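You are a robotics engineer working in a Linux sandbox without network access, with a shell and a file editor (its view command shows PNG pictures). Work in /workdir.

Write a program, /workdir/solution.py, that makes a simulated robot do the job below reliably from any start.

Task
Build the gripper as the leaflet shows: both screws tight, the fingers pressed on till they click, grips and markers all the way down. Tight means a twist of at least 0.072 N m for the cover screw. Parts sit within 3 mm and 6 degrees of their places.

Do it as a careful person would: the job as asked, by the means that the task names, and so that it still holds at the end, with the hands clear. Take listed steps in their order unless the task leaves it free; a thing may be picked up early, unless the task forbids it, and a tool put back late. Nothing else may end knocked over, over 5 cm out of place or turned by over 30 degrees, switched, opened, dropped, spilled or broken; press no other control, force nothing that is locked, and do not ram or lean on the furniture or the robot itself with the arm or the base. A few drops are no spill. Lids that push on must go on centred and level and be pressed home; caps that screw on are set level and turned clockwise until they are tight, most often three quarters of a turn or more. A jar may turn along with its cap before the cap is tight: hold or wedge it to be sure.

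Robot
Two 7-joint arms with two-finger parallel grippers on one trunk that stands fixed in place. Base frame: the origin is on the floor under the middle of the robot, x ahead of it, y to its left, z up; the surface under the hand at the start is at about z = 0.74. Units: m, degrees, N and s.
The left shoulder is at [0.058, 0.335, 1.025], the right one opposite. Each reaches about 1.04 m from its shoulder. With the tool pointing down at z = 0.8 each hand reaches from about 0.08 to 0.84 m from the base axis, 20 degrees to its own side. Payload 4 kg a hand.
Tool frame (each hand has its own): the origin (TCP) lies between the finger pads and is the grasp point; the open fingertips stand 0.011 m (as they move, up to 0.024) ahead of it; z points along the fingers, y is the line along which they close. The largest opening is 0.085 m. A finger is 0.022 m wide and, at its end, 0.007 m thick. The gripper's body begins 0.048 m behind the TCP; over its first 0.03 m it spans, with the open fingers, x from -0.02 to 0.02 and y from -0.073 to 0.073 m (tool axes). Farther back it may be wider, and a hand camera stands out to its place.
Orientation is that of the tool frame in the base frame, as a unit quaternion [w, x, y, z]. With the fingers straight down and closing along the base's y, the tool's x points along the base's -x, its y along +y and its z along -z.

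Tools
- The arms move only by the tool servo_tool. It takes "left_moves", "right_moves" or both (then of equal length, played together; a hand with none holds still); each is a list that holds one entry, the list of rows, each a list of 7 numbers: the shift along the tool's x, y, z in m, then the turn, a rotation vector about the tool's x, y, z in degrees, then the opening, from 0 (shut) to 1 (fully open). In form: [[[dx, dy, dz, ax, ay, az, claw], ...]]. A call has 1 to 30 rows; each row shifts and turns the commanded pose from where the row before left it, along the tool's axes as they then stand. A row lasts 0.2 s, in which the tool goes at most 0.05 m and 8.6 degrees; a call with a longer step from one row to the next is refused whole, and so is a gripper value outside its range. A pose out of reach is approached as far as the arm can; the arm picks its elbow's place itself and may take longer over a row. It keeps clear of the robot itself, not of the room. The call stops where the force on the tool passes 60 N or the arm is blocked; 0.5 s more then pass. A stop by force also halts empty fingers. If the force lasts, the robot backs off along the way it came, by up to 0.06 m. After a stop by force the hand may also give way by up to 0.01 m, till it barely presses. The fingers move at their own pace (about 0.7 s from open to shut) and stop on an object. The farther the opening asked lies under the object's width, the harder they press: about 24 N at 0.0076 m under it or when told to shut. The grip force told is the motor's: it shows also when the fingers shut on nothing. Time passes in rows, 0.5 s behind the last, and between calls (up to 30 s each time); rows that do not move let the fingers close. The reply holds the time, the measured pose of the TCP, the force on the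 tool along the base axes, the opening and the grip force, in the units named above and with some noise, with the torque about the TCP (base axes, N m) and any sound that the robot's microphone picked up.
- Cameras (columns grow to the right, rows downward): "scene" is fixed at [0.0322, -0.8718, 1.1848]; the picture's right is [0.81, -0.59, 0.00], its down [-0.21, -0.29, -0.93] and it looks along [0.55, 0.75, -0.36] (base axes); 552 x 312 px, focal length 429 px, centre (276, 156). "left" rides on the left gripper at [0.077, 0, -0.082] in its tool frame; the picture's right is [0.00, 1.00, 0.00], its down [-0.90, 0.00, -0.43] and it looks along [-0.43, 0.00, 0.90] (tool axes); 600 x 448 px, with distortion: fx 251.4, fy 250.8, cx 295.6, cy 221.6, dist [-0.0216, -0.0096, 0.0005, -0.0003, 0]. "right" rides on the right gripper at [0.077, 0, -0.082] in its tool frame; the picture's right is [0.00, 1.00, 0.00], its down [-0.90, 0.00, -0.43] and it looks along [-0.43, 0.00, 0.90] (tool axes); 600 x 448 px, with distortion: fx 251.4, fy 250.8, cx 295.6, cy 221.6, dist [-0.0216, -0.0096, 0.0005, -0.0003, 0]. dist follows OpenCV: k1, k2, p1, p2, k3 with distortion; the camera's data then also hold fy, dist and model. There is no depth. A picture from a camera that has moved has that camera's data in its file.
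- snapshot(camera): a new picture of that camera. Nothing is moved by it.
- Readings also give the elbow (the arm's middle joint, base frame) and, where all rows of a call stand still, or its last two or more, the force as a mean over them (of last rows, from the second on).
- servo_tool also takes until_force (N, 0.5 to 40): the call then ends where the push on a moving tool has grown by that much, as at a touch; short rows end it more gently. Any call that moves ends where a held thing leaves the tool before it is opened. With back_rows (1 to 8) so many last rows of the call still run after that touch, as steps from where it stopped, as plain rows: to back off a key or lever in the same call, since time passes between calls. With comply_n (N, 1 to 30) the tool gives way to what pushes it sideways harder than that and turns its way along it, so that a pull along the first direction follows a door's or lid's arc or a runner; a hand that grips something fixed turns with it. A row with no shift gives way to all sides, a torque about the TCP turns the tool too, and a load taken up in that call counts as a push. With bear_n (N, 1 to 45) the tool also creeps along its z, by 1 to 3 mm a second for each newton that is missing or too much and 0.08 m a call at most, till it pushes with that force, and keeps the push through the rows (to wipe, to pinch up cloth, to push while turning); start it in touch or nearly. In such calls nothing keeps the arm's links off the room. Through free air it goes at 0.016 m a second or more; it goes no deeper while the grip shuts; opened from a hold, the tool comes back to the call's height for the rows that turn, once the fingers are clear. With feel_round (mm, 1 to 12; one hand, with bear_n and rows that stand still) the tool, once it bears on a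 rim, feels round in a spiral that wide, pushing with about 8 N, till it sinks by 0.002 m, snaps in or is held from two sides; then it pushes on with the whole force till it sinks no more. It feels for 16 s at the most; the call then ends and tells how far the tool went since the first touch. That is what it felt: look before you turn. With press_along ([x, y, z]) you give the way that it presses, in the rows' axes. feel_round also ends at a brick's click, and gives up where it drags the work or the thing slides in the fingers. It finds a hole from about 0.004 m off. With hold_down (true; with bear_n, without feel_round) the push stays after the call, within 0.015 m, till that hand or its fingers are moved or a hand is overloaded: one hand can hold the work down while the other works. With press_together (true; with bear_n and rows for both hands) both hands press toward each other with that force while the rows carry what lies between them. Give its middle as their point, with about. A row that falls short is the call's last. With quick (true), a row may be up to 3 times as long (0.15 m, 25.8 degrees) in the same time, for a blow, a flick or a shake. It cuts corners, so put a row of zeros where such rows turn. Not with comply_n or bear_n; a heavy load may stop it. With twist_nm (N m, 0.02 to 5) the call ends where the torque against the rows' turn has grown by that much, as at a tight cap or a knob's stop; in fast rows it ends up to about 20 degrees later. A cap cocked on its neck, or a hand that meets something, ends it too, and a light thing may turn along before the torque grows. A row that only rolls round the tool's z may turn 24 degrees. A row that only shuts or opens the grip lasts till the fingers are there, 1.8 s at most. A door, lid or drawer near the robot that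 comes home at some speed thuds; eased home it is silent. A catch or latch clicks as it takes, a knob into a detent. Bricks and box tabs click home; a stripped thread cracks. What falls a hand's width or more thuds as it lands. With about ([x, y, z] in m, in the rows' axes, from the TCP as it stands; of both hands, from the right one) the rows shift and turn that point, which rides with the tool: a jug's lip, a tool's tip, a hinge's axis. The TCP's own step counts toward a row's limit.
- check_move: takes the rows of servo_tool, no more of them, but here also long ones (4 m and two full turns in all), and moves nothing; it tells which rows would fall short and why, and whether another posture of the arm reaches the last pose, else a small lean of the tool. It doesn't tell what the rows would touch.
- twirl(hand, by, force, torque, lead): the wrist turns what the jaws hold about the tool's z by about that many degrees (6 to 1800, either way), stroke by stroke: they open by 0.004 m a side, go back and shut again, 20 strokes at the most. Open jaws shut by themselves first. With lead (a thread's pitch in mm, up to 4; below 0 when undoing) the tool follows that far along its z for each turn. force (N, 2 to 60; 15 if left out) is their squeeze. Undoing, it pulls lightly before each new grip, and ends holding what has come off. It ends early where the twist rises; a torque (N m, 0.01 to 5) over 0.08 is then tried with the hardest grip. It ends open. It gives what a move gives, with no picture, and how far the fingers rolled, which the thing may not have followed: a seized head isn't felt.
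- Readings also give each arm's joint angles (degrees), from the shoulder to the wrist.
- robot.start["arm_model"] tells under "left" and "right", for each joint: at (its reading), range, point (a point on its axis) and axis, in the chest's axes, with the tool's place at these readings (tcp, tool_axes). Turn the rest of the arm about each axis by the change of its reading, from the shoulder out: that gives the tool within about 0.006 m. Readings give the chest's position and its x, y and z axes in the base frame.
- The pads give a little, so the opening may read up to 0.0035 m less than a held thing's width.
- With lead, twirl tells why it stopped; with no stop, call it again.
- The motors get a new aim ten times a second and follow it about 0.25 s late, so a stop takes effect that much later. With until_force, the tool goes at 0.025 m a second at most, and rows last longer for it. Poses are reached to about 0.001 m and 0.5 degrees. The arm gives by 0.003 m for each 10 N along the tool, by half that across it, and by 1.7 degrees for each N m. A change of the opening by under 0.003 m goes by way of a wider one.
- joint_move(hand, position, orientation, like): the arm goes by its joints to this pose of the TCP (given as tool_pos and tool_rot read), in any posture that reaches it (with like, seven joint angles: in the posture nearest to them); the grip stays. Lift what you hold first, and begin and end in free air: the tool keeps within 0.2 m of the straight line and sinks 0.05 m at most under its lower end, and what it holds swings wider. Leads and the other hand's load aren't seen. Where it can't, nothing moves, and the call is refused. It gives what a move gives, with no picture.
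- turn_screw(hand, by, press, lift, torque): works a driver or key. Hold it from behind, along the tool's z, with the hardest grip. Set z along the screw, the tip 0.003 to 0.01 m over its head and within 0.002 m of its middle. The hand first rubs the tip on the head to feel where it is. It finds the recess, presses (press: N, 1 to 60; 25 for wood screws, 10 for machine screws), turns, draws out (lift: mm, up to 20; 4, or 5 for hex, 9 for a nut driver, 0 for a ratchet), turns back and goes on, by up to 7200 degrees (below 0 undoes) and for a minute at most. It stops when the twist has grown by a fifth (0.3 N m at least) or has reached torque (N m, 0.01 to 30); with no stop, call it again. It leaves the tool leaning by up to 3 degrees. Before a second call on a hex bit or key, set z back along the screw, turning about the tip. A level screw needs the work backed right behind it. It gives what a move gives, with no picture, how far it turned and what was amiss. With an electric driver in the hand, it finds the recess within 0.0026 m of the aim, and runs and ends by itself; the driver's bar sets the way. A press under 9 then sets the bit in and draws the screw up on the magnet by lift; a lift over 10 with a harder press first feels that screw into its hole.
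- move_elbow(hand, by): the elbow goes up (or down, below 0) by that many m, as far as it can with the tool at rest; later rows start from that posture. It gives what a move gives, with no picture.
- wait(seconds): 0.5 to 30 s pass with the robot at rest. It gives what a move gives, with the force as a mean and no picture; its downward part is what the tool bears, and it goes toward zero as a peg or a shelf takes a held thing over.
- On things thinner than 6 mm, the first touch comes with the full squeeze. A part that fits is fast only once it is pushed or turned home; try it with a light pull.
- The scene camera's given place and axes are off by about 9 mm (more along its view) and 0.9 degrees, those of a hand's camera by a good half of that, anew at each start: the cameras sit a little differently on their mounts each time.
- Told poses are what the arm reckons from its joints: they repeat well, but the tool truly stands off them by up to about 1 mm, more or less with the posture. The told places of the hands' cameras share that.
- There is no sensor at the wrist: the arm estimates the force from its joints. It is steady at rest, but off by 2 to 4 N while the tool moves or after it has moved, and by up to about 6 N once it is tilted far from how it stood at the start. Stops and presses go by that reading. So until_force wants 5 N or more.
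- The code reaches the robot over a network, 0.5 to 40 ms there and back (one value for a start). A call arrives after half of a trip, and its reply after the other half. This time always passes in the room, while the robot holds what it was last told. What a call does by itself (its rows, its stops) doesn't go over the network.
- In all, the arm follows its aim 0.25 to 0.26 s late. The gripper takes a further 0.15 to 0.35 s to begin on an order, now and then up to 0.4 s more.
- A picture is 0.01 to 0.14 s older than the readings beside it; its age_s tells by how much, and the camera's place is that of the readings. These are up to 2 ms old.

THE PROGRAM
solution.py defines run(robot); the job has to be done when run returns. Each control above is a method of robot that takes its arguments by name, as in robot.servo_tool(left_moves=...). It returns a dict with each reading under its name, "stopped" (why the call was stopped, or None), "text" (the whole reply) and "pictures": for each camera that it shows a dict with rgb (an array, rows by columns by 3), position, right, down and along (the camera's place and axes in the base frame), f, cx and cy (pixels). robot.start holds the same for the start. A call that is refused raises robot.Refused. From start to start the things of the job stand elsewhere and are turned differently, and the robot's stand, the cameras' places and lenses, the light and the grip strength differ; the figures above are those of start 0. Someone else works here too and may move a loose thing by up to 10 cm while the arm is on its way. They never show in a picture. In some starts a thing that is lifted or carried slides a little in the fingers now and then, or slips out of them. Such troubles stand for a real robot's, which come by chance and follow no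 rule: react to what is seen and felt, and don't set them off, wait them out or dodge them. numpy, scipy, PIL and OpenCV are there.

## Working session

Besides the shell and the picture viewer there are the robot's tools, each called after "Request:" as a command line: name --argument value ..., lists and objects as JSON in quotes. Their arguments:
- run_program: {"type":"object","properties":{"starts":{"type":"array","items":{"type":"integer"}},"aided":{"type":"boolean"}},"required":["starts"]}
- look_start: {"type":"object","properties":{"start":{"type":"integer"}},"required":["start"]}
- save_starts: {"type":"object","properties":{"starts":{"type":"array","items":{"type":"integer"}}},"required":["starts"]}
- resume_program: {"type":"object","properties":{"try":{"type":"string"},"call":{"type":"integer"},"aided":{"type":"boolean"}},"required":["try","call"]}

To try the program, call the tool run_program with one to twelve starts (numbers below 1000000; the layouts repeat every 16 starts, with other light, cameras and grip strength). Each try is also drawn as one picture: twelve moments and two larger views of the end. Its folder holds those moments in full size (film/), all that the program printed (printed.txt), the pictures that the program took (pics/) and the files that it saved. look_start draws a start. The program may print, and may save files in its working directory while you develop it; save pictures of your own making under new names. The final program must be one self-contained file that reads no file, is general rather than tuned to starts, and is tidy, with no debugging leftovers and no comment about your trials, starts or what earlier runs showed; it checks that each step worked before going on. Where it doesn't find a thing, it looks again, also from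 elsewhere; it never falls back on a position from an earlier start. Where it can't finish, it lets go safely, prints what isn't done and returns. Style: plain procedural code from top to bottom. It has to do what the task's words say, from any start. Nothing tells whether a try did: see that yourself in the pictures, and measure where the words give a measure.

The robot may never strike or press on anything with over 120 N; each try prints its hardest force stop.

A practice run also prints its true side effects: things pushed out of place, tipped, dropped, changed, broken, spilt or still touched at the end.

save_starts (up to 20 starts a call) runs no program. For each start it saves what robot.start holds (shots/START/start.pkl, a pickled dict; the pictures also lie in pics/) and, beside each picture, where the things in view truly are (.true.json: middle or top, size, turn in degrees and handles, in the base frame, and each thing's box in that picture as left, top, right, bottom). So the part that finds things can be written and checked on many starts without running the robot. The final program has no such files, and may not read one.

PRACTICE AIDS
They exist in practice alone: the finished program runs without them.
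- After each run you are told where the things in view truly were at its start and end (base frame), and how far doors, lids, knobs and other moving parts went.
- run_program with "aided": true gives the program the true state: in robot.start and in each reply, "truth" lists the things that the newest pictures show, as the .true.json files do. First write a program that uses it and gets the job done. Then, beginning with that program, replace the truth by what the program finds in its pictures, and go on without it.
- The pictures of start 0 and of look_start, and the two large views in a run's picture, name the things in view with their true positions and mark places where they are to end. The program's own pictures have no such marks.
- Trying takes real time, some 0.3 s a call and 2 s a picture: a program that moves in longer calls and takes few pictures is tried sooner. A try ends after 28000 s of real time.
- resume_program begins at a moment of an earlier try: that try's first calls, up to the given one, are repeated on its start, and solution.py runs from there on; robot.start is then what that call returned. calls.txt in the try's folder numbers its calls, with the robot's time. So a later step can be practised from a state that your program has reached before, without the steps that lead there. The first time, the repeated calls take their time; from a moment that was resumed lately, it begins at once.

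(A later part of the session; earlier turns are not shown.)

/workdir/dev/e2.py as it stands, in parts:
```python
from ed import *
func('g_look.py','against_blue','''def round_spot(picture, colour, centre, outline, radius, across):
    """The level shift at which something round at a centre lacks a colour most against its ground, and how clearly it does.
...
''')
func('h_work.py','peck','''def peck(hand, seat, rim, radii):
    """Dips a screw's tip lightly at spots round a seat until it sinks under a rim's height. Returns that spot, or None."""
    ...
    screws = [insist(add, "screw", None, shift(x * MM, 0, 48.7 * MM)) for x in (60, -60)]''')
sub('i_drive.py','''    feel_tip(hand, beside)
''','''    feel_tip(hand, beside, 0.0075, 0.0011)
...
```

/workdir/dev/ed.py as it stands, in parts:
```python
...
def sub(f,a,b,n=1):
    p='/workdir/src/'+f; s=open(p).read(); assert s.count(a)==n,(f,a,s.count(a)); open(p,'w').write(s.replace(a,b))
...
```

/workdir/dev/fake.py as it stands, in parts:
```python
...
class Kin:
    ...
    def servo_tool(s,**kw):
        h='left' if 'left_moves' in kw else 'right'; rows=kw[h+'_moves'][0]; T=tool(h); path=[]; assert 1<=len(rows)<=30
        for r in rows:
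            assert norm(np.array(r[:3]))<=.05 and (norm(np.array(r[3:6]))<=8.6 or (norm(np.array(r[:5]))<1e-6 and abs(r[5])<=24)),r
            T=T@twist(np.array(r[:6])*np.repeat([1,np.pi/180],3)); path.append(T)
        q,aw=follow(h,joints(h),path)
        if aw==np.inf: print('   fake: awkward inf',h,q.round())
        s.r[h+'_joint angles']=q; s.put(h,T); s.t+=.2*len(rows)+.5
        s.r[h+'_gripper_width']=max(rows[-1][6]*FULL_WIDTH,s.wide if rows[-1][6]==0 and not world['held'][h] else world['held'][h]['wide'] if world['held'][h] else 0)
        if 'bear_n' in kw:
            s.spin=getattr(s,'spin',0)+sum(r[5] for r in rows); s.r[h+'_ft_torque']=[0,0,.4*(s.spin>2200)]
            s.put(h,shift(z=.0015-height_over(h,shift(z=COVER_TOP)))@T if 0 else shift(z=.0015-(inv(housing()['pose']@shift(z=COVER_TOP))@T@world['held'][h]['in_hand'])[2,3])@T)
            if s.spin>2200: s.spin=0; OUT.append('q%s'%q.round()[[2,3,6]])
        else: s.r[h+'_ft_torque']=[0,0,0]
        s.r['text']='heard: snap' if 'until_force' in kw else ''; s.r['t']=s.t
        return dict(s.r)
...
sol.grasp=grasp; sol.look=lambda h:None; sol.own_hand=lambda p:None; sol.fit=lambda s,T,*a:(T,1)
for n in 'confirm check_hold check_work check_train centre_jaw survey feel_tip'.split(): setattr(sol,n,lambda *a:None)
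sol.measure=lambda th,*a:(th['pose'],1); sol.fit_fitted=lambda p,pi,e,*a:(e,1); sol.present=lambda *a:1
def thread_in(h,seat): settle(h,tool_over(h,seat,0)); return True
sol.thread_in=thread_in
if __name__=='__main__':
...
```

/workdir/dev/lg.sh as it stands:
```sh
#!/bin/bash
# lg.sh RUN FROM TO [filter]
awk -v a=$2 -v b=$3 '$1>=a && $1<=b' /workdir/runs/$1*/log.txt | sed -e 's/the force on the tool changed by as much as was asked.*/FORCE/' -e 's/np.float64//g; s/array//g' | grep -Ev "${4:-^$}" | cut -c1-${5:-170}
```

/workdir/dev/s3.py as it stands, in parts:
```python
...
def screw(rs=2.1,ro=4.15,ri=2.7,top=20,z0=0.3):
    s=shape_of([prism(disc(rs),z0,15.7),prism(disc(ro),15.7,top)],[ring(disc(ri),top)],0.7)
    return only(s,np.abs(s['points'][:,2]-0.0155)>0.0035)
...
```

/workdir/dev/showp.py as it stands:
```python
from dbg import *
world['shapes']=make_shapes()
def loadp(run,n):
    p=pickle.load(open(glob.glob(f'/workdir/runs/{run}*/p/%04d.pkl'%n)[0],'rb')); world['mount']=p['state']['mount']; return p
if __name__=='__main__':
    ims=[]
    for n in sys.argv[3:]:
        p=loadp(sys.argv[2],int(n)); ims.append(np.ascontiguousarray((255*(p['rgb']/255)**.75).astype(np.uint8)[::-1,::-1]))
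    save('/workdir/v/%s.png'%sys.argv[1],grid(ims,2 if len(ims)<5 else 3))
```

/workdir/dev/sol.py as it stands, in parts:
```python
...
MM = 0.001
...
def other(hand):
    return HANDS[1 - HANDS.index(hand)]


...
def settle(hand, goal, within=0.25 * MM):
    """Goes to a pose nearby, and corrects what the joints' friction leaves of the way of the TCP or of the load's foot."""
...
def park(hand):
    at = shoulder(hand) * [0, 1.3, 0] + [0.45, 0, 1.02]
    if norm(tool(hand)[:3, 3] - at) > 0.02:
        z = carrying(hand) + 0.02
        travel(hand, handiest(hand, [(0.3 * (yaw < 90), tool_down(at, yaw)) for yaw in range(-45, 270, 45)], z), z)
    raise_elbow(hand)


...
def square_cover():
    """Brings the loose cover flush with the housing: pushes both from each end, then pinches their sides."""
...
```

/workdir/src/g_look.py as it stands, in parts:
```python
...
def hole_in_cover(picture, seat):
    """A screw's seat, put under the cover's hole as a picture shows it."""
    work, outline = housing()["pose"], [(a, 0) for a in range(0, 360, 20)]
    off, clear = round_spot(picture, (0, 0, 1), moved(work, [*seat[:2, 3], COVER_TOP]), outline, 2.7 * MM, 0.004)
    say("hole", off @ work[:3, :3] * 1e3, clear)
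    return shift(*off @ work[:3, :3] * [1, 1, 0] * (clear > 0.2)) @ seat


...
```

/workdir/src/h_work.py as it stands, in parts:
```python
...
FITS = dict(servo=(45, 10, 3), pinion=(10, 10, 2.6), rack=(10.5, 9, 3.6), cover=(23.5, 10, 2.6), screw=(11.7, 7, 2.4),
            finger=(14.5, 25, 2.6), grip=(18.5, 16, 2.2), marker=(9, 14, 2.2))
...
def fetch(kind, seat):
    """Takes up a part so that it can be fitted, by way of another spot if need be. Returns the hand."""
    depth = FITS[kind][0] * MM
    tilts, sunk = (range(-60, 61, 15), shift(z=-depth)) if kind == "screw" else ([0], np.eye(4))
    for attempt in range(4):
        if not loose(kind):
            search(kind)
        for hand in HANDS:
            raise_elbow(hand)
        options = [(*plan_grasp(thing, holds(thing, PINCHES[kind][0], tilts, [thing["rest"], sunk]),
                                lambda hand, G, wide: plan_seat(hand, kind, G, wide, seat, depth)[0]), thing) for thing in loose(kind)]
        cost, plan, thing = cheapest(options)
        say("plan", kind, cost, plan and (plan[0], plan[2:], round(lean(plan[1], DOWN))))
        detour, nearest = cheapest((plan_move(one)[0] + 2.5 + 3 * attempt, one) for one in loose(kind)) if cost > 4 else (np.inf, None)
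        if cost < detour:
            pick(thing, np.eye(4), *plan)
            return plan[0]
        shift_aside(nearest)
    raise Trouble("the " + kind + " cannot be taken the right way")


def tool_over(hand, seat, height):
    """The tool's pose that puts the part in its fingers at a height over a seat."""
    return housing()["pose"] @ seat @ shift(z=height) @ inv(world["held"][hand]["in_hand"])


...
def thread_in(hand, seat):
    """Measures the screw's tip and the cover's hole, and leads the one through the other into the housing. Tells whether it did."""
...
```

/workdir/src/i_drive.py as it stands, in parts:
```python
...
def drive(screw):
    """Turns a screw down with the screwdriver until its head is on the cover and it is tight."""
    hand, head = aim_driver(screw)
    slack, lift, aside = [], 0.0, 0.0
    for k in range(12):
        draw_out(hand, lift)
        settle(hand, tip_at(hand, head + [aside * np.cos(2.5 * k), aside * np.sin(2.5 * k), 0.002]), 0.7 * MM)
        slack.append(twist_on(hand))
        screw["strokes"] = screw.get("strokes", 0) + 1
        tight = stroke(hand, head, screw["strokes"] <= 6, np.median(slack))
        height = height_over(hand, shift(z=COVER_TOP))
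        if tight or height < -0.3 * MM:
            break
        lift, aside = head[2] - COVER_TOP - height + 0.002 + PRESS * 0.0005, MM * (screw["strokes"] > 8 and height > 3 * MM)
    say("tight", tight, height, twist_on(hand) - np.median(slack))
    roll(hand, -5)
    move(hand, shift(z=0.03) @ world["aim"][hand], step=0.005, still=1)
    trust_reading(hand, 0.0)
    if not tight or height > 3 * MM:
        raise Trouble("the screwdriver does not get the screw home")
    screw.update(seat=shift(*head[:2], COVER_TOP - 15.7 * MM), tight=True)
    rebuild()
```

```bash
cd /workdir/dev; cat > e3.py <<'E'
from ed import *
sub('g_look.py','[1, 1, 0] * (clear > 0.2)','[1, 1, 0] * (clear > 0.3)')
sub('h_work.py','''    depth = FITS[kind][0] * MM
    for height, aside in''','''    depth = FITS[kind][0] * MM
    park(other(hand))
    for height, aside in''')
sub('i_drive.py','''        if tight or height < -0.3 * MM:
            break
''','''        if height < (1.5 if screw["strokes"] <= 3 else -0.3) * MM:
            screw["strokes"], tight = screw["strokes"] - 1, False
            break
        if tight:
            break
''')
E
python e3.py; cd ..; python build.py h_base; cd dev
sed -i "s/survey feel_tip'/survey check_tip feel_tip'/" fake.py
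cat > t_thr.py <<'E'
from fake import *
E
python - <<'E'
s=open('fake.py').read()
s=s.replace("def thread_in(h,seat): settle(h,tool_over(h,seat,0)); return True\nsol.thread_in=thread_in","sol.check_screw=lambda *a:None; sol.hole_in_cover=lambda p,s:s")
open('fake.py','w').write(s)
E
(timeout 500 python fake.py 9 10 > f1.txt 2>&1 &); timeout 500 python fake.py 7 8; sleep 3; cat f1.txt
```

```text
2062 lines
7 14s sim 879 SET housing [ 0.34 -0.05]|meet 1.1 [1.4 4.9 1.1 4.8 2.  inf 1.6 inf]|q[  2.  95. -15.]|T:('the screwdriver does not get the screw home', 'drive')|T:('the screwdriver does not get the screw home', 'drive')|q[ 12.  75. -80.]|meet 0.7 [0.7 0.7 0.7 0.7]|SET screwdriver [ 0.49 -0.5 ]|p:fing 3.5 l|p:fing inf -|tilt15|SET finger [0.38 0.11]
8 14s sim 883 SET housing [ 0.37 -0.09]|meet 1.1 [1.1 3.6 1.1 3.7 1.1 5.4 1.1 4.1]|T:('the screwdriver does not get the screw home', 'drive')|q[ -8.  62. -23.]|q[-17.  85.   7.]|meet 0.7 [0.8 0.7 0.8 0.7]|SET screwdriver [ 0.56 -0.37]|p:grip inf -|tilt15|SET grip [0.38 0.06]
9 8s sim 387 SET housing [0.38 0.04]|p:scre 3.0 r15|tilt15|meet 1.7 [1.7 inf 1.7 inf 1.7 5.2 1.7 inf]|T:('the screwdriver does not get the screw home', 'drive')|T:('the screwdriver does not get the screw home', 'drive')|FAILED AssertionError()<module> build insist say
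10 18s sim 887 SET housing [ 0.39 -0.03]|p:scre 3.9 r15|tilt14|tilt12|meet 1.1 [1.1 3.7 1.1 3.7 1.1 5.8 1.1 inf]|q[-26.  90. -19.]|q[-36.  71.  -4.]|meet 1.6 [1.9 2.3 1.6 1.9]|SET screwdriver [ 0.63 -0.34]|p:fing 6.4 r|tilt15|SET finger [0.37 0.12]|p:mark 6.7 r|SET marker [0.36 0.11]
```

```bash
cd /workdir/dev; sed -i 's/shift(z=.0015-(inv/shift(z=.002-(inv/' fake.py
```

```text
(no output)
```

Request:
run_program --starts '[25,26]' --aided false

```text
start 25: the program ran to its end; ended at 934 s after 521 calls; force stops 0; side effects: gr driver is still touched; picture: runs/049_start25/film.png
truly, at the start (base frame, m): gripper housing middle [0.391, 0.065, 0.764], turned 42.0 degrees; servo middle [0.548, -0.067, 0.762], turned 117.0 degrees; pinion middle [0.507, 0.064, 0.745], turned 170.0 degrees; jaw rack middle [0.643, -0.117, 0.757], turned 137.0 degrees; jaw rack middle [0.344, -0.211, 0.755], turned -122.0 degrees; slotted cover middle [0.757, 0.24, 0.744], turned -15.0 degrees; finger grip middle [0.688, 0.08, 0.752], turned -79.0 degrees; finger marker middle [0.484, -0.155, 0.747], turned -96.0 degrees; finger grip middle [0.634, 0.387, 0.75], turned -1.0 degrees; finger marker middle [0.425, -0.111, 0.747], turned -56.0 degrees; cover screw middle [0.75, -0.071, 0.75], turned -169.0 degrees; cover screw middle [0.682, -0.192, 0.75], turned -148.0 degrees; gripper finger middle [0.507, 0.154, 0.767], turned -136.0 degrees; gripper finger middle [0.534, 0.236, 0.767], turned -149.0 degrees
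truly, at the end (base frame, m): gripper housing middle [0.382, 0.026, 0.764], turned 89.0 degrees; servo middle [0.383, 0.027, 0.768], turned 89.0 degrees; jaw rack middle [0.377, 0.035, 0.797], turned -91.0 degrees; jaw rack middle [0.388, 0.019, 0.797], turned 89.0 degrees; slotted cover middle [0.383, 0.026, 0.795], turned -91.0 degrees; finger grip middle [0.688, 0.08, 0.752], turned -79.0 degrees; finger marker middle [0.484, -0.155, 0.747], turned -96.0 degrees; finger grip middle [0.634, 0.387, 0.75], turned -1.0 degrees; finger marker middle [0.425, -0.111, 0.747], turned -56.0 degrees; cover screw middle [0.381, -0.034, 0.793], turned 160.0 degrees; cover screw middle [0.383, 0.086, 0.793], turned 165.0 degrees; gripper finger middle [0.507, 0.154, 0.767], turned -136.0 degrees; gripper finger middle [0.534, 0.236, 0.767], turned -149.0 degrees; cross screwdriver middle [0.384, -0.031, 0.955], turned 78.0 degrees; rover battery middle [0.559, -0.53, 0.753], turned -90.0 degrees; gear motor middle [0.559, -0.641, 0.751], turned 90.0 degrees
ut_back)
    ~~~~~~^^^^^^^^^^
  File "solution.py", line 2052, in insist
    RESULTS.append(_insist(step,*args,**kw)); return RESULTS[-1]
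                   ~~~~~~~^^^^^^^^^^^^^^^^^
  File "solution.py", line 1504, in insist
    say("TROUBLE", str(trouble))
    ~~~^^^^^^^^^^^^^^^^^^^^^^^^^
  File "solution.py", line 2027, in say
    if len(NOTE)>7 or world['reading']['t']>1900 or sum('to be seen' in n for n in NOTE)>1: raise RuntimeError('given up')
                                                                                            ^^^^^^^^^^^^^^^^^^^^^^^^^^^^^^
RuntimeError: given up

built 7 calls 521 t 934 troubles 8 ['77 the pinion has been moved', '509 the hands cannot meet', '511 the hands cannot meet']

start 26: the program ran to its end; ended at 674 s after 454 calls; force stops 0; side effects: none; picture: runs/049_start26/film.png
truly, at the start (base frame, m): gripper housing middle [0.495, -0.093, 0.766], turned 66.0 degrees; servo middle [0.549, 0.189, 0.762], turned -89.0 degrees; pinion middle [0.515, -0.316, 0.745], turned 141.0 degrees; jaw rack middle [0.672, 0.076, 0.757], turned 153.0 degrees; jaw rack middle [0.405, -0.271, 0.755], turned -160.0 degrees; slotted cover middle [0.435, 0.17, 0.744], turned -147.0 degrees; finger grip middle [0.586, -0.035, 0.752], turned 155.0 degrees; finger marker middle [0.744, -0.263, 0.749], turned -90.0 degrees; finger grip middle [0.599, 0.183, 0.752], turned 139.0 degrees; finger marker middle [0.618, -0.104, 0.749], turned -43.0 degrees; cover screw middle [0.634, -0.176, 0.75], turned -25.0 degrees; gripper finger middle [0.707, -0.072, 0.767], turned -17.0 degrees; gripper finger middle [0.513, 0.019, 0.767], turned 39.0 degrees
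truly, at the end (base frame, m): gripper housing middle [0.379, -0.043, 0.764], turned 90.0 degrees; pinion middle [0.378, -0.043, 0.785], turned 115.0 degrees; jaw rack middle [0.372, -0.035, 0.797], turned -90.0 degrees; jaw rack middle [0.383, -0.053, 0.803], turned 87.0 degrees; slotted cover middle [0.377, -0.042, 0.801], turned -92.0 degrees; finger grip middle [0.586, -0.035, 0.752], turned 155.0 degrees; finger marker middle [0.744, -0.263, 0.749], turned -90.0 degrees; finger marker middle [0.618, -0.104, 0.749], turned -43.0 degrees; gripper finger middle [0.513, 0.019, 0.767], turned 39.0 degrees; rover battery middle [0.509, -0.58, 0.753], turned -90.0 degrees; rover deck middle [0.649, -0.555, 0.748], turned -90.0 degrees; gear motor middle [0.509, -0.691, 0.751], turned 90.0 degrees; rover wheel middle [0.596, -0.691, 0.772], turned 0.0 degrees; cross screwdriver middle [0.74, -0.365, 0.755], turned 167.0 degrees; range sensor middle [0.677, -0.69, 0.755], turned -90.0 degrees
Stopped: the fingers cannot get at the screw
Not done: fit a screw, fit a finger, fit a finger, fit a grip, fit a grip, fit a marker, fit a marker, tighten a screw, tighten a screw
built 6 calls 454 t 674 troubles 7 ['332 the screw does not meet the cover', '349 the fingers did not close on the screw', '361 the fingers cannot get at the screw']
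```

```bash
cd /workdir; dev/lg.sh 049_start25 195 530 'FORCE|entry|roll 25|roll 14' 150 | head -190
```

```text
200 work housing sup 0.62 d -1.08 -0.73 0.77 0.13 -0.02 0.03 | at 380.98 28.52 738.31 0.03 -0.00 89.92
200 inspect cover sup 0.91 d -0.33 0.09 -0.54 -0.02 0.11 0.04 | at -0.33 0.09 52.16 -0.02 0.11 0.04
200 ========= square_cover  t 300.8 cpu 107 MB 292
202 confirm housing sup 0.69 d 0.22 -1.04 -0.88 -1.02 -0.08 -0.00 | at 382.03 28.74 737.43 -0.71 -0.87 89.92
202 work housing sup 0.64 d 0.14 0.76 -0.34 0.96 0.13 0.04 | at 381.27 28.88 737.08 -0.05 -0.02 89.96
205 pushed [ 7.98995e+01 -8.20900e-01  6.51505e+01  1.00000e+03] [0.4, 5.7, 0.6]
210 pushed [-8.38012e+01 -2.77000e-02  6.55911e+01  1.00000e+03] [-0.3, -4.7, -0.1]
215 width 0.0581 0.058 25.2
218 ========= add screw t 327.1 cpu 109 MB 292
218 plan screw 1.2818 ('right', (0.0089, 0.030899999999999997), 0)
221 confirm screw sup 0.53 d 0.76 0.65 -0.22 0.08 2.50 11.78 | at 681.49 -191.28 738.98 1.17 1.84 8.39
224 between screw sup 0.56 d 0.38 0.71 -0.95 0.61 -1.02 -1.31 | at 681.73 -190.50 738.04 1.83 0.88 7.06
230 width 0.0089 0.0089 25.5
233 confirm housing sup 0.71 d -2.03 0.21 1.25 -0.16 0.11 -0.42 | at 381.06 26.84 738.33 -0.26 -0.05 89.54
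233 work housing sup 0.72 d -0.07 0.08 0.03 0.18 -0.11 -0.04 | at 380.98 26.78 738.36 -0.03 0.00 89.50
236 work housing sup 0.68 d -0.06 -0.04 -0.09 0.02 0.04 -0.02 | at 381.01 26.72 738.26 -0.05 0.04 89.48
238 down 0.09 -0.31 -2.07 -0.04 0.09 0.20 F [-0.4, 0.2, 3.0]
239 screw [1.2029 0.0555 0.0077] 1.4289281
242 hole [ 3.032e-01 -9.000e-02  3.000e-04] 0.6292965
248 down 0.48 -0.05 9.80 -0.12 -0.32 -0.12 F [1.0, -0.9, 0.3]
254 down 0.58 0.36 3.60 -0.12 -0.32 -0.12 F [0.4, -1.1, 5.8]
259 down -0.52 -0.45 1.50 -0.12 -0.16 -0.12 F [0.7, -0.5, 2.3]
260 down -0.13 -0.14 0.30 -0.12 -0.32 -0.12 F [0.2, -1.3, 5.4]
262 ========= add screw t 381.1 cpu 113 MB 292
262 plan screw 3.0237 ('right', (0.0089, 0.030899999999999997), 15)
264 confirm screw sup 0.44 d 1.39 -0.10 -0.02 -0.58 0.97 12.28 | at 750.21 -71.36 739.03 0.01 -0.15 12.51
267 between screw sup 0.51 d 0.27 1.32 -0.17 2.69 0.08 -2.35 | at 750.19 -70.01 738.87 2.69 0.22 10.16
273 width 0.0092 0.0089 24.8
276 confirm housing sup 0.82 d 0.21 -0.74 -0.80 0.00 0.13 -0.27 | at 381.76 26.92 737.46 -0.15 0.15 89.21
276 work housing sup 0.79 d 0.00 -0.00 0.04 -0.00 -0.15 -0.03 | at 381.76 26.92 737.50 -0.03 0.03 89.18
279 work housing sup 0.77 d 0.29 0.04 0.04 -0.03 -0.01 0.12 | at 381.72 27.22 737.55 -0.05 0.00 89.30
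281 down -0.20 0.36 -0.95 0.14 0.05 0.05 F [0.9, 0.0, 0.4]
282 screw [ 0.0058  0.1999 -0.0012] 1.351212
285 hole [ 4.113e-01 -2.843e-01  1.000e-04] 0.6046654
291 down -0.30 0.32 9.51 -0.30 -0.07 0.01 F [-1.0, 1.0, 1.1]
297 down -0.59 0.02 2.31 -0.30 -0.07 0.01 F [-2.3, -0.4, 1.9]
298 down -0.12 -0.37 0.32 -0.45 0.01 0.09 F [-1.0, -1.3, 2.7]
300 ========= drive  t 426.6 cpu 117 MB 292
302 confirm screwdriver sup 0.66 d -0.93 0.56 -1.18 0.11 -0.17 0.01 | at 593.85 -333.67 747.23 4.01 86.58 -4.07
305 between screwdriver sup 0.59 d -1.44 -0.20 -1.00 -0.04 0.03 -1.59 | at 592.76 -333.78 748.61 2.78 86.68 -5.32
311 width 0.0326 0.0325 24.6
312 meet 0.95 [0.9, (5.1), 0.9, (4.9), (1.2), inf, 0.9, inf]
314 hold screwdriver sup 0.49 d 0.90 1.15 0.47 -0.02 -0.75 0.47 | at 136.01 1.15 -10.05 0.31 -80.66 0.40
316 offered screwdriver sup 0.12 d -0.08 0.87 1.09 0.34 0.08 0.11 | at 418.97 -182.52 975.69 -66.00 66.83 70.73
318 width 0.0292 0.031 24.5
322    > right hand out of reach, approached as far as the arm can: row 1
323    > right hand out of reach, approached as far as the arm can: row 1
325 hold screwdriver sup 0.55 d 1.38 -3.99 0.27 1.37 0.53 0.01 | at 0.81 -3.99 185.45 -126.75 126.73 1.85
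325 confirm housing sup 0.77 d -0.18 1.01 -0.46 0.78 -0.27 0.34 | at 380.71 27.05 737.09 0.78 0.40 89.64
325 work housing sup 0.71 d -0.10 -0.20 0.15 -0.67 0.21 -0.08 | at 380.92 26.94 737.23 0.08 0.04 89.56
327 down 0.57 0.52 0.53 0.08 -0.08 0.20 F [0.3, 0.4, 1.6]
328 tip screwdriver sup 0.56 d -0.94 0.61 0.01 -0.39 -0.30 -0.01 | at -0.12 -3.39 185.99 -126.79 126.78 1.09
330 roll 0 t 478 q7 -34 tip [60.01 16.53 73.3 ] F [0.2, -1.3, -2.5] Tz -0.05 []
331 confirm housing sup 0.74 d 0.26 0.04 0.39 0.60 -0.61 0.07 | at 380.88 27.20 737.62 1.03 0.03 89.63
331 work housing sup 0.69 d -0.40 -0.15 -0.31 -0.59 0.60 -0.02 | at 381.02 26.80 737.30 0.09 0.04 89.61
332 roll 180 t 485 q7 135 tip [58.75 15.98 72.92] F [0.1, -0.6, -2.5] Tz 0.02 []
333 confirm housing sup 0.73 d -0.22 0.20 0.45 0.45 -0.29 -0.05 | at 380.82 26.58 737.76 0.67 0.17 89.56
333 work housing sup 0.70 d -0.18 -0.20 -0.04 -0.48 0.28 -0.03 | at 381.02 26.40 737.71 0.08 0.01 89.53
333 error [ 0.0224 -0.2057  0.    ]
336 roll -270 t 496 q7 -121 tip [59.47  0.74 72.63] F [-0.4, -0.3, -1.6] Tz 0.13 []
341 roll 270 t 508 q7 131 tip [59.55  0.47 65.03] F [-0.9, 0.9, 4.9] Tz 0.11 []
343 roll -270 t 516 q7 -126 tip [59.66  0.08 71.03] F [-1.3, 0.4, -2.3] Tz -0.03 []
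346 roll 270 t 528 q7 126 tip [59.31 -0.52 64.33] F [-1.4, -1.5, 7.3] Tz 0.1 []
348 roll -270 t 537 q7 -131 tip [60.64 -0.72 70.53] F [-1.2, -1.0, -0.8] Tz -0.03 []
351 roll 270 t 548 q7 121 tip [60.1  -0.27 66.83] F [-2.5, 0.7, 8.7] Tz 0.13 []
352 along housing sup 0.72 d 0.44 -0.33 0.33 0.20 -0.54 0.11 | at 381.33 27.05 738.04 0.66 -0.26 89.65
355 roll -270 t 560 q7 -122 tip [60.07 -0.38 71.13] F [-0.6, 0.1, -2.0] Tz 0.01 []
358 roll 270 t 572 q7 128 tip [60.56 -0.12 66.13] F [-0.8, 0.9, 7.3] Tz 0.02 []
360 roll -270 t 580 q7 -126 tip [60.81  0.18 70.23] F [0.2, 0.1, -0.8] Tz 0.04 []
365 roll 270 t 592 q7 125 tip [60.24 -0.34 65.33] F [-0.9, -0.7, 9.5] Tz 0.11 []
367 roll -270 t 601 q7 -129 tip [59.87  1.22 71.43] F [-0.4, -1.1, -0.9] Tz 0.02 []
370 roll 270 t 611 q7 121 tip [60.39 -0.43 64.93] F [-0.7, 0.0, 5.3] Tz 0.05 []
372 roll -270 t 619 q7 -133 tip [60.49 -0.41 71.43] F [-1.1, 0.6, -0.6] Tz 0.11 []
386 roll -270 t 646 q7 -155 tip [59.8  -0.11 70.03] F [-1.3, 0.3, 0.8] Tz 0.16 []
398 roll -180 t 670 q7 -90 tip [59.76  0.16 70.53] F [-0.7, -0.6, -1.2] Tz 0.1 []
411 along housing sup 0.75 d -0.50 -0.66 -0.23 0.16 0.02 -0.35 | at 381.65 26.11 737.48 0.18 0.15 89.18
413 along housing sup 0.73 d -0.43 -0.66 0.09 0.18 0.19 -0.46 | at 381.65 26.18 737.80 0.08 0.30 89.08
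413 tight True 0.0 0.36
414 roll -5 t 695 q7 144 tip [5.810e+01 2.000e-02 6.043e+01] F [-1.5, 1.8, 5.9] Tz 0.02 []
415 ========= drive  t 696.8 cpu 130 MB 292
416    > right hand out of reach, approached as far as the arm can: row 1
418 hold screwdriver sup 0.60 d -1.09 0.85 -0.27 -0.29 -0.47 0.03 | at -1.18 -2.33 185.72 -126.75 126.66 0.25
418 confirm housing sup 0.72 d -0.89 -0.96 0.17 -0.08 0.31 -0.46 | at 381.95 25.71 737.89 -0.23 0.19 89.07
418 work housing sup 0.71 d -0.01 0.03 0.02 0.06 -0.24 -0.02 | at 381.91 25.71 737.90 0.01 0.05 89.05
420 down 0.25 -0.59 -0.38 -0.06 0.04 -0.20 F [-0.6, 0.0, 0.8]
421 tip screwdriver sup 0.55 d -0.55 -0.18 -0.01 0.04 -0.50 -0.01 | at -1.73 -2.51 185.32 -126.47 126.40 -0.25
423 roll 0 t 707 q7 136 tip [-59.74  15.5   72.91] F [0.0, -0.5, -2.9] Tz 0.17 []
424 confirm housing sup 0.71 d 0.81 -0.04 -0.43 0.42 -0.28 0.09 | at 381.96 26.52 737.47 0.56 0.15 89.14
424 work housing sup 0.71 d -0.22 -0.12 0.22 -0.41 0.24 -0.04 | at 382.08 26.29 737.69 0.04 0.02 89.10
425 roll -180 t 714 q7 -23 tip [-60.23  14.81  73.58] F [1.2, -1.0, -1.8] Tz -0.05 []
426 confirm housing sup 0.81 d 0.35 2.00 -0.19 2.17 0.01 -0.04 | at 380.08 26.67 737.50 1.75 1.72 89.05
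426 work housing sup 0.48 d 0.03 -0.23 -0.20 -2.01 0.00 -0.20 | at 380.31 26.69 737.30 0.15 0.16 88.85
426 error [-0.9208  0.2118 -0.    ]
428 roll -90 t 721 q7 -108 tip [-59.11  -2.43  72.36] F [0.1, 0.0, -1.8] Tz 0.06 []
432 roll 270 t 732 q7 134 tip [-61.67  -0.1   65.94] F [0.4, -0.7, 7.6] Tz 0.1 []
434 roll -270 t 740 q7 -111 tip [-59.79   1.86  69.75] F [0.1, -0.2, 0.0] Tz 0.2 []
438 roll 270 t 752 q7 132 tip [-61.44   0.86  65.46] F [-1.6, -0.5, 6.5] Tz 0.03 []
440 roll -270 t 761 q7 -114 tip [-61.03  -1.34  70.25] F [-0.7, 0.9, -2.3] Tz -0.04 []
445 roll 270 t 775 q7 129 tip [-60.29  -0.86  67.56] F [0.4, 2.0, 7.4] Tz 0.04 []
447 roll -270 t 783 q7 -116 tip [-60.11  -0.5   70.66] F [-1.6, -0.6, -2.8] Tz 0.13 []
450 roll 270 t 794 q7 126 tip [-61.78   0.67  64.16] F [-0.7, -1.3, 7.3] Tz 0.13 []
452 roll -270 t 802 q7 -119 tip [-6.040e+01 -2.000e-02  7.096e+01] F [-0.1, -0.7, -1.9] Tz 0.05 []
456 roll 270 t 814 q7 124 tip [-60.37  -0.48  66.56] F [-0.7, -0.4, 7.8] Tz 0.08 []
458 roll -270 t 822 q7 -122 tip [-61.04  -0.94  69.65] F [-1.4, -0.6, -1.1] Tz 0.11 []
462 roll 270 t 835 q7 121 tip [-60.54  -0.81  65.96] F [-0.5, 0.4, 7.6] Tz 0.06 []
464 roll -270 t 843 q7 -124 tip [-60.75  -0.7   70.26] F [-1.4, 0.4, -2.4] Tz 0.08 []
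478 roll -270 t 870 q7 -145 tip [-61.05  -1.56  69.65] F [0.7, -0.6, 0.6] Tz 0.04 []
481 along housing sup 0.68 d -0.29 -2.50 -0.07 -1.43 -0.04 0.36 | at 383.72 26.14 737.22 -0.95 -0.98 89.21
490 along housing sup 0.69 d -0.95 -1.56 0.58 -0.69 0.23 0.28 | at 382.77 25.50 737.88 -0.57 -0.19 89.13
493 roll -180 t 899 q7 -82 tip [-58.47  -0.87  69.98] F [-0.2, -0.5, -2.3] Tz 0.1 []
506 along housing sup 0.75 d -1.18 -0.80 0.45 -0.05 0.52 0.10 | at 382.00 25.29 737.74 -0.28 0.53 88.96
506 tight True 0.0011 0.41
507 roll -5 t 921 q7 137 tip [-62.18   0.48  61.47] F [-0.4, 0.2, 6.6] Tz 0.12 []
508 ========= put_back  t 923.1 cpu 141 MB 292
509    > right hand out of reach, approached as far as the arm can: row 1
509 meet inf []
509 TROUBLE the hands cannot meet @ insist put_back hold_driver hand_over
511    > right hand out of reach, approached as far as the arm can: row 1
511 meet inf []
511 TROUBLE the hands cannot meet @ insist put_back hold_driver hand_over
513    > right hand out of reach, approached as far as the arm can: row 1
513 meet inf []
513 TROUBLE the hands cannot meet @ insist put_back hold_driver hand_over
515    > right hand out of reach, approached as far as the arm can: row 1
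515 meet inf []
515 TROUBLE the hands cannot meet @ insist put_back hold_driver hand_over
517    > right hand out of reach, approached as far as the arm can: row 1
517 meet inf []
517 TROUBLE the hands cannot meet @ insist put_back hold_driver hand_over
519    > right hand out of reach, approached as far as the arm can: row 1
519 meet inf []
519 TROUBLE the hands cannot meet @ insist put_back hold_driver hand_over
521    > right hand out of reach, approached as far as the arm can: row 1
521 meet inf []
521 TROUBLE the hands cannot meet @ insist put_back hold_driver hand_over
521 Traceback (most recent call last):
521 END t 934.0 cpu 141
```

```bash
cd /workdir; dev/lg.sh 049_start26 40 400 'FORCE|entry' 150 | head -190
```

```text
41 hold housing sup 0.33 d -0.36 0.13 0.71 -0.06 -0.56 0.07 | at 51.68 0.13 60.09 179.94 0.11 0.76
43 set_down housing sup 0.00 d 0.00 0.00 -0.38 0.18 -0.41 0.00 | at 380.13 -30.29 738.62 0.46 -0.17 90.09
45 plan servo 1.962 ('left', (0.022, 0.044), 0)
48 confirm servo sup 0.92 d 1.45 1.43 -0.36 0.94 0.24 -0.82 | at 548.35 189.69 739.50 -0.63 0.16 90.52
51 between servo sup 0.93 d 0.06 0.02 0.45 0.19 -0.51 0.32 | at 548.33 189.75 739.95 -0.08 -0.09 90.84
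54 width 0.022 0.022 23.7
57 hold servo sup 0.86 d 0.32 -0.02 0.63 -0.00 0.42 -0.10 | at 0.40 -0.02 42.38 -0.16 -179.43 0.00
57 confirm housing sup 0.78 d -0.34 0.64 -1.43 0.01 0.00 -0.18 | at 379.50 -30.63 737.57 0.00 0.01 89.92
57 work housing sup 0.77 d -0.00 -0.00 0.01 -0.00 0.00 -0.00 | at 379.50 -30.63 737.58 0.00 0.01 89.91
60 hold servo sup 0.88 d 0.12 0.02 -0.42 -0.04 -0.39 0.07 | at 0.52 0.01 41.96 -0.06 -179.82 0.07
60 work housing sup 0.81 d 0.06 0.09 0.28 0.00 -0.01 -0.03 | at 379.41 -30.57 737.86 0.01 -0.00 89.88
67 down 0.31 -0.66 -0.17 -0.20 0.11 0.07 F [2.3, -1.7, 0.3]
73 work housing sup 0.81 d -0.10 -0.07 -0.13 -0.04 0.06 0.04 | at 379.48 -30.67 737.73 -0.07 0.02 89.92
73 inspect servo sup 0.78 d 2.17 0.36 -1.42 -0.25 -0.60 0.12 | at 2.17 0.36 6.63 -0.25 -0.60 0.12
73 ========= add pinion t 126.2 cpu 75 MB 291
73 plan pinion 1.5384 ('right', (0.0233, 0.0453), 0)
76 confirm pinion sup 0.82 d -0.64 -0.10 0.77 -0.41 0.54 0.10 | at 514.26 -315.68 739.69 -0.66 -0.43 13.49
79 between pinion sup 0.83 d 0.28 0.10 0.21 0.39 0.31 -0.39 | at 514.50 -315.52 739.90 -0.31 -0.07 13.10
81 width 0.0236 0.0233 23.6
84 hold pinion sup 0.82 d -0.03 -0.01 0.21 -0.02 0.33 0.12 | at -0.37 -0.01 26.11 178.84 20.34 -0.24
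84 confirm housing sup 0.75 d -0.78 -0.32 -0.98 0.08 0.22 0.21 | at 379.79 -31.45 736.74 -0.18 0.25 90.13
84 work housing sup 0.74 d 0.05 0.02 -0.03 -0.04 -0.23 -0.03 | at 379.78 -31.40 736.71 -0.03 0.04 90.10
84 parent servo sup 0.73 d -0.68 -0.09 -0.00 -0.11 -0.11 -0.11 | at 1.49 0.27 8.05 -0.11 -0.11 0.01
87 hold pinion sup 0.80 d -0.07 -0.02 0.07 0.04 -0.27 0.10 | at -0.44 -0.03 26.18 -178.83 -20.49 -0.19
87 work housing sup 0.74 d -0.12 -0.06 0.36 0.03 0.06 0.04 | at 379.84 -31.52 737.07 -0.06 0.11 90.14
87 parent servo sup 0.77 d -0.62 0.06 0.01 -0.05 -0.01 0.16 | at 0.87 0.32 8.06 -0.05 -0.01 0.17
89 down 0.50 0.36 -0.01 -0.04 0.20 -0.07 F [-1.4, -2.0, 5.8]
95 work housing sup 0.77 d -0.01 0.24 0.33 0.05 -0.07 -0.04 | at 379.59 -31.53 737.41 0.04 0.09 90.10
95 inspect pinion sup 0.86 d 1.07 0.28 1.23 -0.30 -0.06 -0.22 | at 0.91 -0.78 43.39 -0.27 0.23 -102.91
95 ========= add rack t 156.2 cpu 79 MB 291
95 plan rack 0.5364 ('right', (0.0091, 0.0311), 0)
97 confirm rack sup 0.81 d 0.06 0.25 1.42 1.68 0.05 -0.03 | at 433.47 -266.41 739.13 0.50 -0.98 -159.85
100 between rack sup 0.66 d 0.28 0.47 -1.93 -0.98 -0.79 -0.22 | at 433.39 -266.97 737.20 -0.85 0.19 -160.07
102 width 0.0092 0.0091 23.8
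105 hold rack sup 0.88 d 0.47 -0.02 -0.34 0.01 0.72 -0.11 | at 0.40 -0.02 44.56 126.70 -126.93 -1.05
105 confirm housing sup 0.72 d -0.07 0.13 -0.67 -0.08 0.07 -0.09 | at 379.46 -31.60 736.74 -0.08 0.08 90.01
105 work housing sup 0.71 d -0.02 -0.01 0.05 -0.01 -0.09 -0.02 | at 379.47 -31.62 736.78 -0.02 0.01 89.99
108 hold rack sup 0.81 d -0.52 -0.11 0.19 0.05 -0.89 0.24 | at -0.12 -0.13 44.75 -127.43 127.12 0.12
108 work housing sup 0.71 d 0.26 0.03 0.02 0.05 0.02 0.06 | at 379.44 -31.37 736.81 0.01 0.06 90.06
114 down -0.40 0.03 0.02 -0.09 0.25 0.03 F [-1.8, -2.2, 6.1]
120 work housing sup 0.73 d 0.11 -0.25 0.25 -0.01 -0.13 -0.10 | at 379.69 -31.26 737.05 0.10 -0.05 89.96
120 inspect rack sup 0.77 d -0.73 -0.63 0.56 -0.52 0.42 0.48 | at -36.74 -0.63 42.86 -0.52 0.42 0.48
120 ========= add rack t 188.3 cpu 82 MB 291
120 plan rack 0.9659 ('left', (0.0091, 0.0311), 0)
123 confirm rack sup 0.74 d 0.23 -0.05 -0.31 0.67 -0.29 -0.16 | at 693.52 57.67 740.12 -0.36 0.49 152.65
126 between rack sup 0.77 d 0.03 0.04 0.35 -0.14 0.02 0.08 | at 693.48 57.65 740.47 -0.43 0.32 152.72
131 width 0.0088 0.0091 24.3
134 hold rack sup 0.72 d -0.20 0.00 0.21 0.01 -0.37 -0.02 | at -0.28 0.00 44.83 127.08 127.04 0.50
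134 confirm housing sup 0.79 d -0.17 0.99 0.80 -0.32 0.08 -0.22 | at 378.70 -31.43 737.86 -0.21 -0.24 89.74
134 work housing sup 0.78 d 0.00 -0.01 -0.03 0.22 0.01 0.01 | at 378.71 -31.43 737.83 -0.05 -0.06 89.75
137 hold rack sup 0.73 d 0.02 0.03 0.04 -0.05 0.02 0.00 | at -0.25 0.03 44.87 127.06 127.03 0.42
137 work housing sup 0.75 d -0.19 0.06 0.09 -0.06 0.01 0.01 | at 378.66 -31.62 737.92 -0.10 -0.10 89.76
140 down 0.51 1.19 -0.09 -0.09 -0.15 0.26 F [3.2, 1.3, 3.4]
146 work housing sup 0.69 d -0.18 0.29 -0.13 0.02 -0.05 0.05 | at 378.36 -31.80 737.79 -0.05 -0.12 89.81
146 inspect rack sup 0.75 d 0.15 0.18 1.15 -0.11 0.34 0.13 | at 35.86 -0.18 43.45 0.54 0.18 -179.86
146 ========= add cover t 224.5 cpu 85 MB 291
146 plan cover 1.4095 ('left', (0.058, 0.08), 0)
148 confirm cover sup 0.97 d -0.93 -0.19 -1.05 -0.02 -0.02 -0.15 | at 432.97 169.18 739.72 -0.32 -1.15 32.80
151 between cover sup 0.93 d -0.09 -0.05 0.14 0.05 -0.08 0.00 | at 432.92 169.10 739.86 -0.24 -1.21 32.80
154 width 0.058 0.058 23.4
157 hold cover sup 0.80 d 1.31 -0.03 0.18 0.04 0.02 0.12 | at 0.94 -0.03 22.02 -179.96 -0.20 0.20
157 confirm housing sup 0.72 d -0.52 -1.32 0.73 -0.40 -0.20 -0.13 | at 379.68 -32.33 738.52 -0.20 -0.59 89.68
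157 work housing sup 0.65 d -0.01 -0.01 0.05 0.42 0.21 0.07 | at 379.69 -32.33 738.58 -0.04 -0.09 89.75
160 hold cover sup 0.91 d 0.41 -0.03 -0.14 0.10 -0.01 0.05 | at 1.35 -0.06 21.88 -179.87 -0.27 0.19
160 work housing sup 0.68 d -0.08 0.22 -0.32 -0.00 -0.03 0.03 | at 379.47 -32.41 738.25 -0.01 -0.12 89.78
162 down -1.08 -0.82 -0.43 0.06 -0.06 -0.12 F [0.5, 0.4, 4.0]
168 work housing sup 0.66 d -0.11 -0.05 -0.42 0.04 0.07 -0.18 | at 379.52 -32.52 737.83 -0.04 -0.04 89.61
168 inspect cover sup 0.78 d 0.16 0.17 0.90 0.22 1.47 -0.09 | at 0.16 0.17 53.60 0.22 1.47 -0.09
168 ========= square_cover  t 254.6 cpu 88 MB 291
170 confirm housing sup 0.97 d -0.23 0.18 -0.96 0.14 -1.46 0.20 | at 379.34 -32.75 736.87 1.21 -1.08 89.80
170 work housing sup 0.80 d -1.55 -0.09 0.86 -0.07 1.40 0.01 | at 379.42 -34.32 737.69 0.06 -0.03 89.81
173 pushed [8.01870e+01 5.60000e-03 6.47271e+01 1.00000e+03] [1.3, 4.1, 0.3]
178 pushed [-8.33113e+01 -6.23900e-01  6.52991e+01  1.00000e+03] [1.1, -3.5, 0.2]
183 width 0.058 0.058 23.7
186 ========= add screw t 281.5 cpu 89 MB 291
187    > left hand out of reach, approached as far as the arm can: row 1
187 plan screw 1.3342 ('right', (0.0089, 0.030899999999999997), 0)
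189    > left hand out of reach, approached as far as the arm can: row 1
191 confirm screw sup 0.73 d -0.71 -0.84 0.06 -0.52 0.63 -11.88 | at 632.74 -175.59 738.84 -0.42 0.98 -7.76
194 between screw sup 0.69 d -0.12 -0.11 0.07 -0.91 0.40 7.49 | at 632.60 -175.68 738.91 -1.24 1.46 -0.27
197 width 0.0092 0.0089 23.7
199    > left hand out of reach, approached as far as the arm can: row 1
201 confirm housing sup 0.70 d -1.55 -0.27 -0.31 -0.19 0.40 0.01 | at 379.69 -35.87 737.37 -0.40 0.13 89.82
201 work housing sup 0.69 d 0.11 0.05 -0.03 0.16 -0.30 0.02 | at 379.64 -35.76 737.34 -0.04 0.02 89.84
204 work housing sup 0.69 d -0.00 -0.02 -0.19 -0.03 0.01 0.04 | at 379.67 -35.76 737.15 -0.08 0.01 89.88
206 down 0.32 0.71 0.01 0.36 0.06 -0.05 F [-1.7, -1.7, 1.6]
207 screw [-0.3069 -0.5965  0.001 ] 0.72057164
210 hole [0.3936 0.3084 0.0006] 0.6497462
216 down 0.13 0.21 10.19 -0.36 0.10 0.03 F [-1.0, -1.7, 1.3]
222 down -0.41 0.21 0.19 -0.39 0.21 0.12 F [-1.4, 0.6, -1.4]
223 down -0.83 0.17 0.19 -0.28 0.24 0.12 F [-1.6, 0.7, 4.2]
225 ========= add screw t 333.9 cpu 96 MB 291
225 plan screw 3.0748 ('right', (0.0089, 0.030899999999999997), 15)
227 confirm screw sup 0.54 d 1.52 0.26 -0.72 -0.02 0.92 8.34 | at 757.71 -39.57 738.94 0.97 0.06 -3.11
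230 between screw sup 0.67 d 0.88 0.55 -1.24 -0.55 0.13 9.39 | at 758.62 -39.05 737.71 0.43 0.13 6.29
234 width 0.0092 0.0089 24.1
237 confirm housing sup 0.79 d 0.11 0.81 0.04 0.18 0.05 0.14 | at 378.85 -35.65 737.19 0.02 0.19 90.02
237 work housing sup 0.79 d -0.02 -0.01 0.15 -0.13 -0.09 0.01 | at 378.86 -35.67 737.33 -0.01 0.02 90.04
240 work housing sup 0.79 d 0.17 -0.02 -0.16 0.02 -0.03 0.14 | at 378.88 -35.50 737.17 0.03 0.01 90.18
242 down 0.19 -0.10 -0.55 0.30 0.10 -0.31 F [-2.2, -1.8, 1.2]
243 screw [ 0.7788  0.3844 -0.2137] 0.71376777
246 hole [-1.982e-01 -1.036e-01  1.000e-04] 0.6198031
249 down 0.23 0.79 9.61 -0.01 -0.28 0.28 F [-2.0, -1.6, 0.2]
253 down 0.06 0.16 4.89 0.16 -0.49 0.35 F [-3.3, -2.0, 9.3]
258 down -0.57 -0.28 4.89 0.17 -0.47 0.19 F [-2.3, 0.6, 6.9]
264 down 0.77 0.26 4.80 0.20 -0.26 0.54 F [-6.1, -5.0, 10.2]
271 down -0.14 0.33 4.80 0.13 -0.38 0.36 F [-2.4, -2.8, 7.7]
275 down 0.36 -0.70 4.89 0.24 -0.35 0.37 F [-4.4, 0.5, 6.5]
282 down 0.91 1.34 4.90 0.13 -0.38 0.36 F [-2.6, -2.9, 7.0]
288 down -1.15 -0.28 4.99 0.17 -0.47 0.19 F [-2.1, 0.0, 6.6]
295 down 0.83 -0.22 4.59 0.34 -0.34 0.54 F [-6.0, -3.4, 11.9]
302 down -0.14 1.15 4.79 0.06 -0.50 0.18 F [-2.0, -3.2, 8.1]
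305    > right hand out of reach, approached as far as the arm can: row 1
307 confirm housing sup 0.61 d -6.67 1.11 1.47 -0.44 0.88 -0.69 | at 377.79 -42.18 738.64 -1.01 0.36 89.49
307 work housing sup 0.63 d 0.59 0.30 0.15 0.39 -0.91 -0.03 | at 377.49 -41.59 738.78 0.00 -0.05 89.46
310 pushed [ 8.11414e+01 -6.80200e-01  6.54703e+01  1.00000e+03] [1.1, 4.7, 0.4]
315 pushed [-8.27678e+01 -4.28100e-01  6.62707e+01  1.00000e+03] [1.3, -3.4, -0.9]
320 width 0.058 0.058 23.5
325    > left hand out of reach, approached as far as the arm can: row 1
327 confirm housing sup 0.49 d -1.59 -0.06 -0.10 0.06 1.16 0.15 | at 377.54 -43.19 738.67 -0.86 0.91 89.61
327 work housing sup 0.51 d 0.42 0.10 -0.69 -0.00 -1.14 0.21 | at 377.44 -42.77 737.98 0.03 0.02 89.82
330 work housing sup 0.51 d 0.50 -0.08 -0.75 0.02 -0.01 0.15 | at 377.52 -42.27 737.23 0.05 0.02 89.97
332 down 4.79 -0.98 7.94 -0.11 -0.62 -0.13 F [-1.4, -3.2, 2.7]
332 TROUBLE the screw does not meet the cover @ insist add thread_in feel_tip
336 set_down screw sup 0.00 d 0.00 0.00 -4.01 -0.24 0.02 0.00 | at 369.56 89.85 734.99 -0.24 0.02 0.15
339    > left hand out of reach, approached as far as the arm can: row 1
339 plan screw 1.1601 ('right', (0.0089, 0.030899999999999997), 0)
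341 confirm screw sup 0.56 d 1.34 4.34 0.07 -0.92 -2.34 13.85 | at 370.89 94.19 739.07 -0.91 -2.35 14.00
344 between screw sup 0.51 d 0.12 0.62 -1.05 -0.15 0.51 -6.14 | at 370.90 94.81 738.02 -1.00 -1.89 7.86
348 width 0.0 0.0089 19.5
349 TROUBLE the fingers did not close on the screw @ insist add fetch pick grasp
360 found screw [((0.67), ([0.372, 0.096, 0.742]), 82), ((0.31), ([0.504, 0.016, 0.741]), 82), ((0.25), ([0.445, 0.021, 0.741]), 82)]
361    > left hand out of reach, approached as far as the arm can: row 1
361 plan screw inf None
361 TROUBLE the fingers cannot get at the screw @ insist add fetch shift_aside
371 found screw [((0.54), ([0.372, 0.096, 0.741]), 82), ((0.23), ([0.499, 0.019, 0.742]), 82), ((0.22), ([0.444, 0.088, 0.743]), 82)]
372    > left hand out of reach, approached as far as the arm can: row 1
372 plan screw inf None
372 TROUBLE the fingers cannot get at the screw @ insist add fetch shift_aside
382 found screw [((0.41), ([0.372, 0.096, 0.742]), 82), ((0.4), ([0.502, 0.016, 0.744]), 82), ((0.24), ([0.444, 0.032, 0.742]), 82)]
383    > left hand out of reach, approached as far as the arm can: row 1
383 plan screw inf None
383 TROUBLE the fingers cannot get at the screw @ insist add fetch shift_aside
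393 found screw [((0.27), ([0.444, 0.134, 0.742]), 82), ((0.25), ([0.444, 0.023, 0.742]), 82), ((0.24), ([0.444, 0.093, 0.742]), 82)]
```

```bash
cd /workdir/dev; python showp.py b 049_start26 168 170 243 246 307 330; ../dev/lg.sh 049_start26 246 306 'xxx' 120 | head -40
```

```text
246 hole [-1.982e-01 -1.036e-01  1.000e-04] 0.6198031
248 entry -0.31 0.07 13.31 -0.01 -0.28 0.28 F [-2.2, -1.4, -0.1]
249 down 0.23 0.79 9.61 -0.01 -0.28 0.28 F [-2.0, -1.6, 0.2]
252 entry -0.05 0.21 5.50 0.10 -0.25 0.29 F [-2.8, -0.7, 2.9]
253 down 0.06 0.16 4.89 0.16 -0.49 0.35 F [-3.3, -2.0, 9.3]
257 entry -0.58 -0.29 5.10 0.03 -0.39 0.19 F [-0.9, 1.4, 0.4]
258 down -0.57 -0.28 4.89 0.17 -0.47 0.19 F [-2.3, 0.6, 6.9]
263 entry 0.55 -0.44 5.31 0.07 -0.14 0.30 F [-3.5, -4.4, 4.3]
264 down 0.77 0.26 4.80 0.20 -0.26 0.54 F [-6.1, -5.0, 10.2]
270 entry -0.90 0.64 4.91 -0.01 -0.28 0.28 F [-0.3, -2.3, 1.0]
271 down -0.14 0.33 4.80 0.13 -0.38 0.36 F [-2.4, -2.8, 7.7]
274 entry 0.23 -0.82 5.11 0.07 -0.16 0.38 F [-2.3, 0.1, 0.5]
275 down 0.36 -0.70 4.89 0.24 -0.35 0.37 F [-4.4, 0.5, 6.5]
281 entry 0.68 1.27 5.11 -0.04 -0.17 0.29 F [-1.0, -2.0, 0.0]
282 down 0.91 1.34 4.90 0.13 -0.38 0.36 F [-2.6, -2.9, 7.0]
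287 entry -1.25 -0.24 5.40 0.03 -0.39 0.19 F [-0.5, 1.1, 0.5]
288 down -1.15 -0.28 4.99 0.17 -0.47 0.19 F [-2.1, 0.0, 6.6]
294 entry 1.17 -0.49 5.80 0.10 -0.27 0.37 F [-4.2, -2.4, 3.2]
295 down 0.83 -0.22 4.59 0.34 -0.34 0.54 F [-6.0, -3.4, 11.9]
301 entry -0.72 1.34 5.01 -0.01 -0.28 0.28 F [-2.2, -1.9, 1.5]
302 down -0.14 1.15 4.79 0.06 -0.50 0.18 F [-2.0, -3.2, 8.1]
305    > right hand out of reach, approached as far as the arm can: row 1
```

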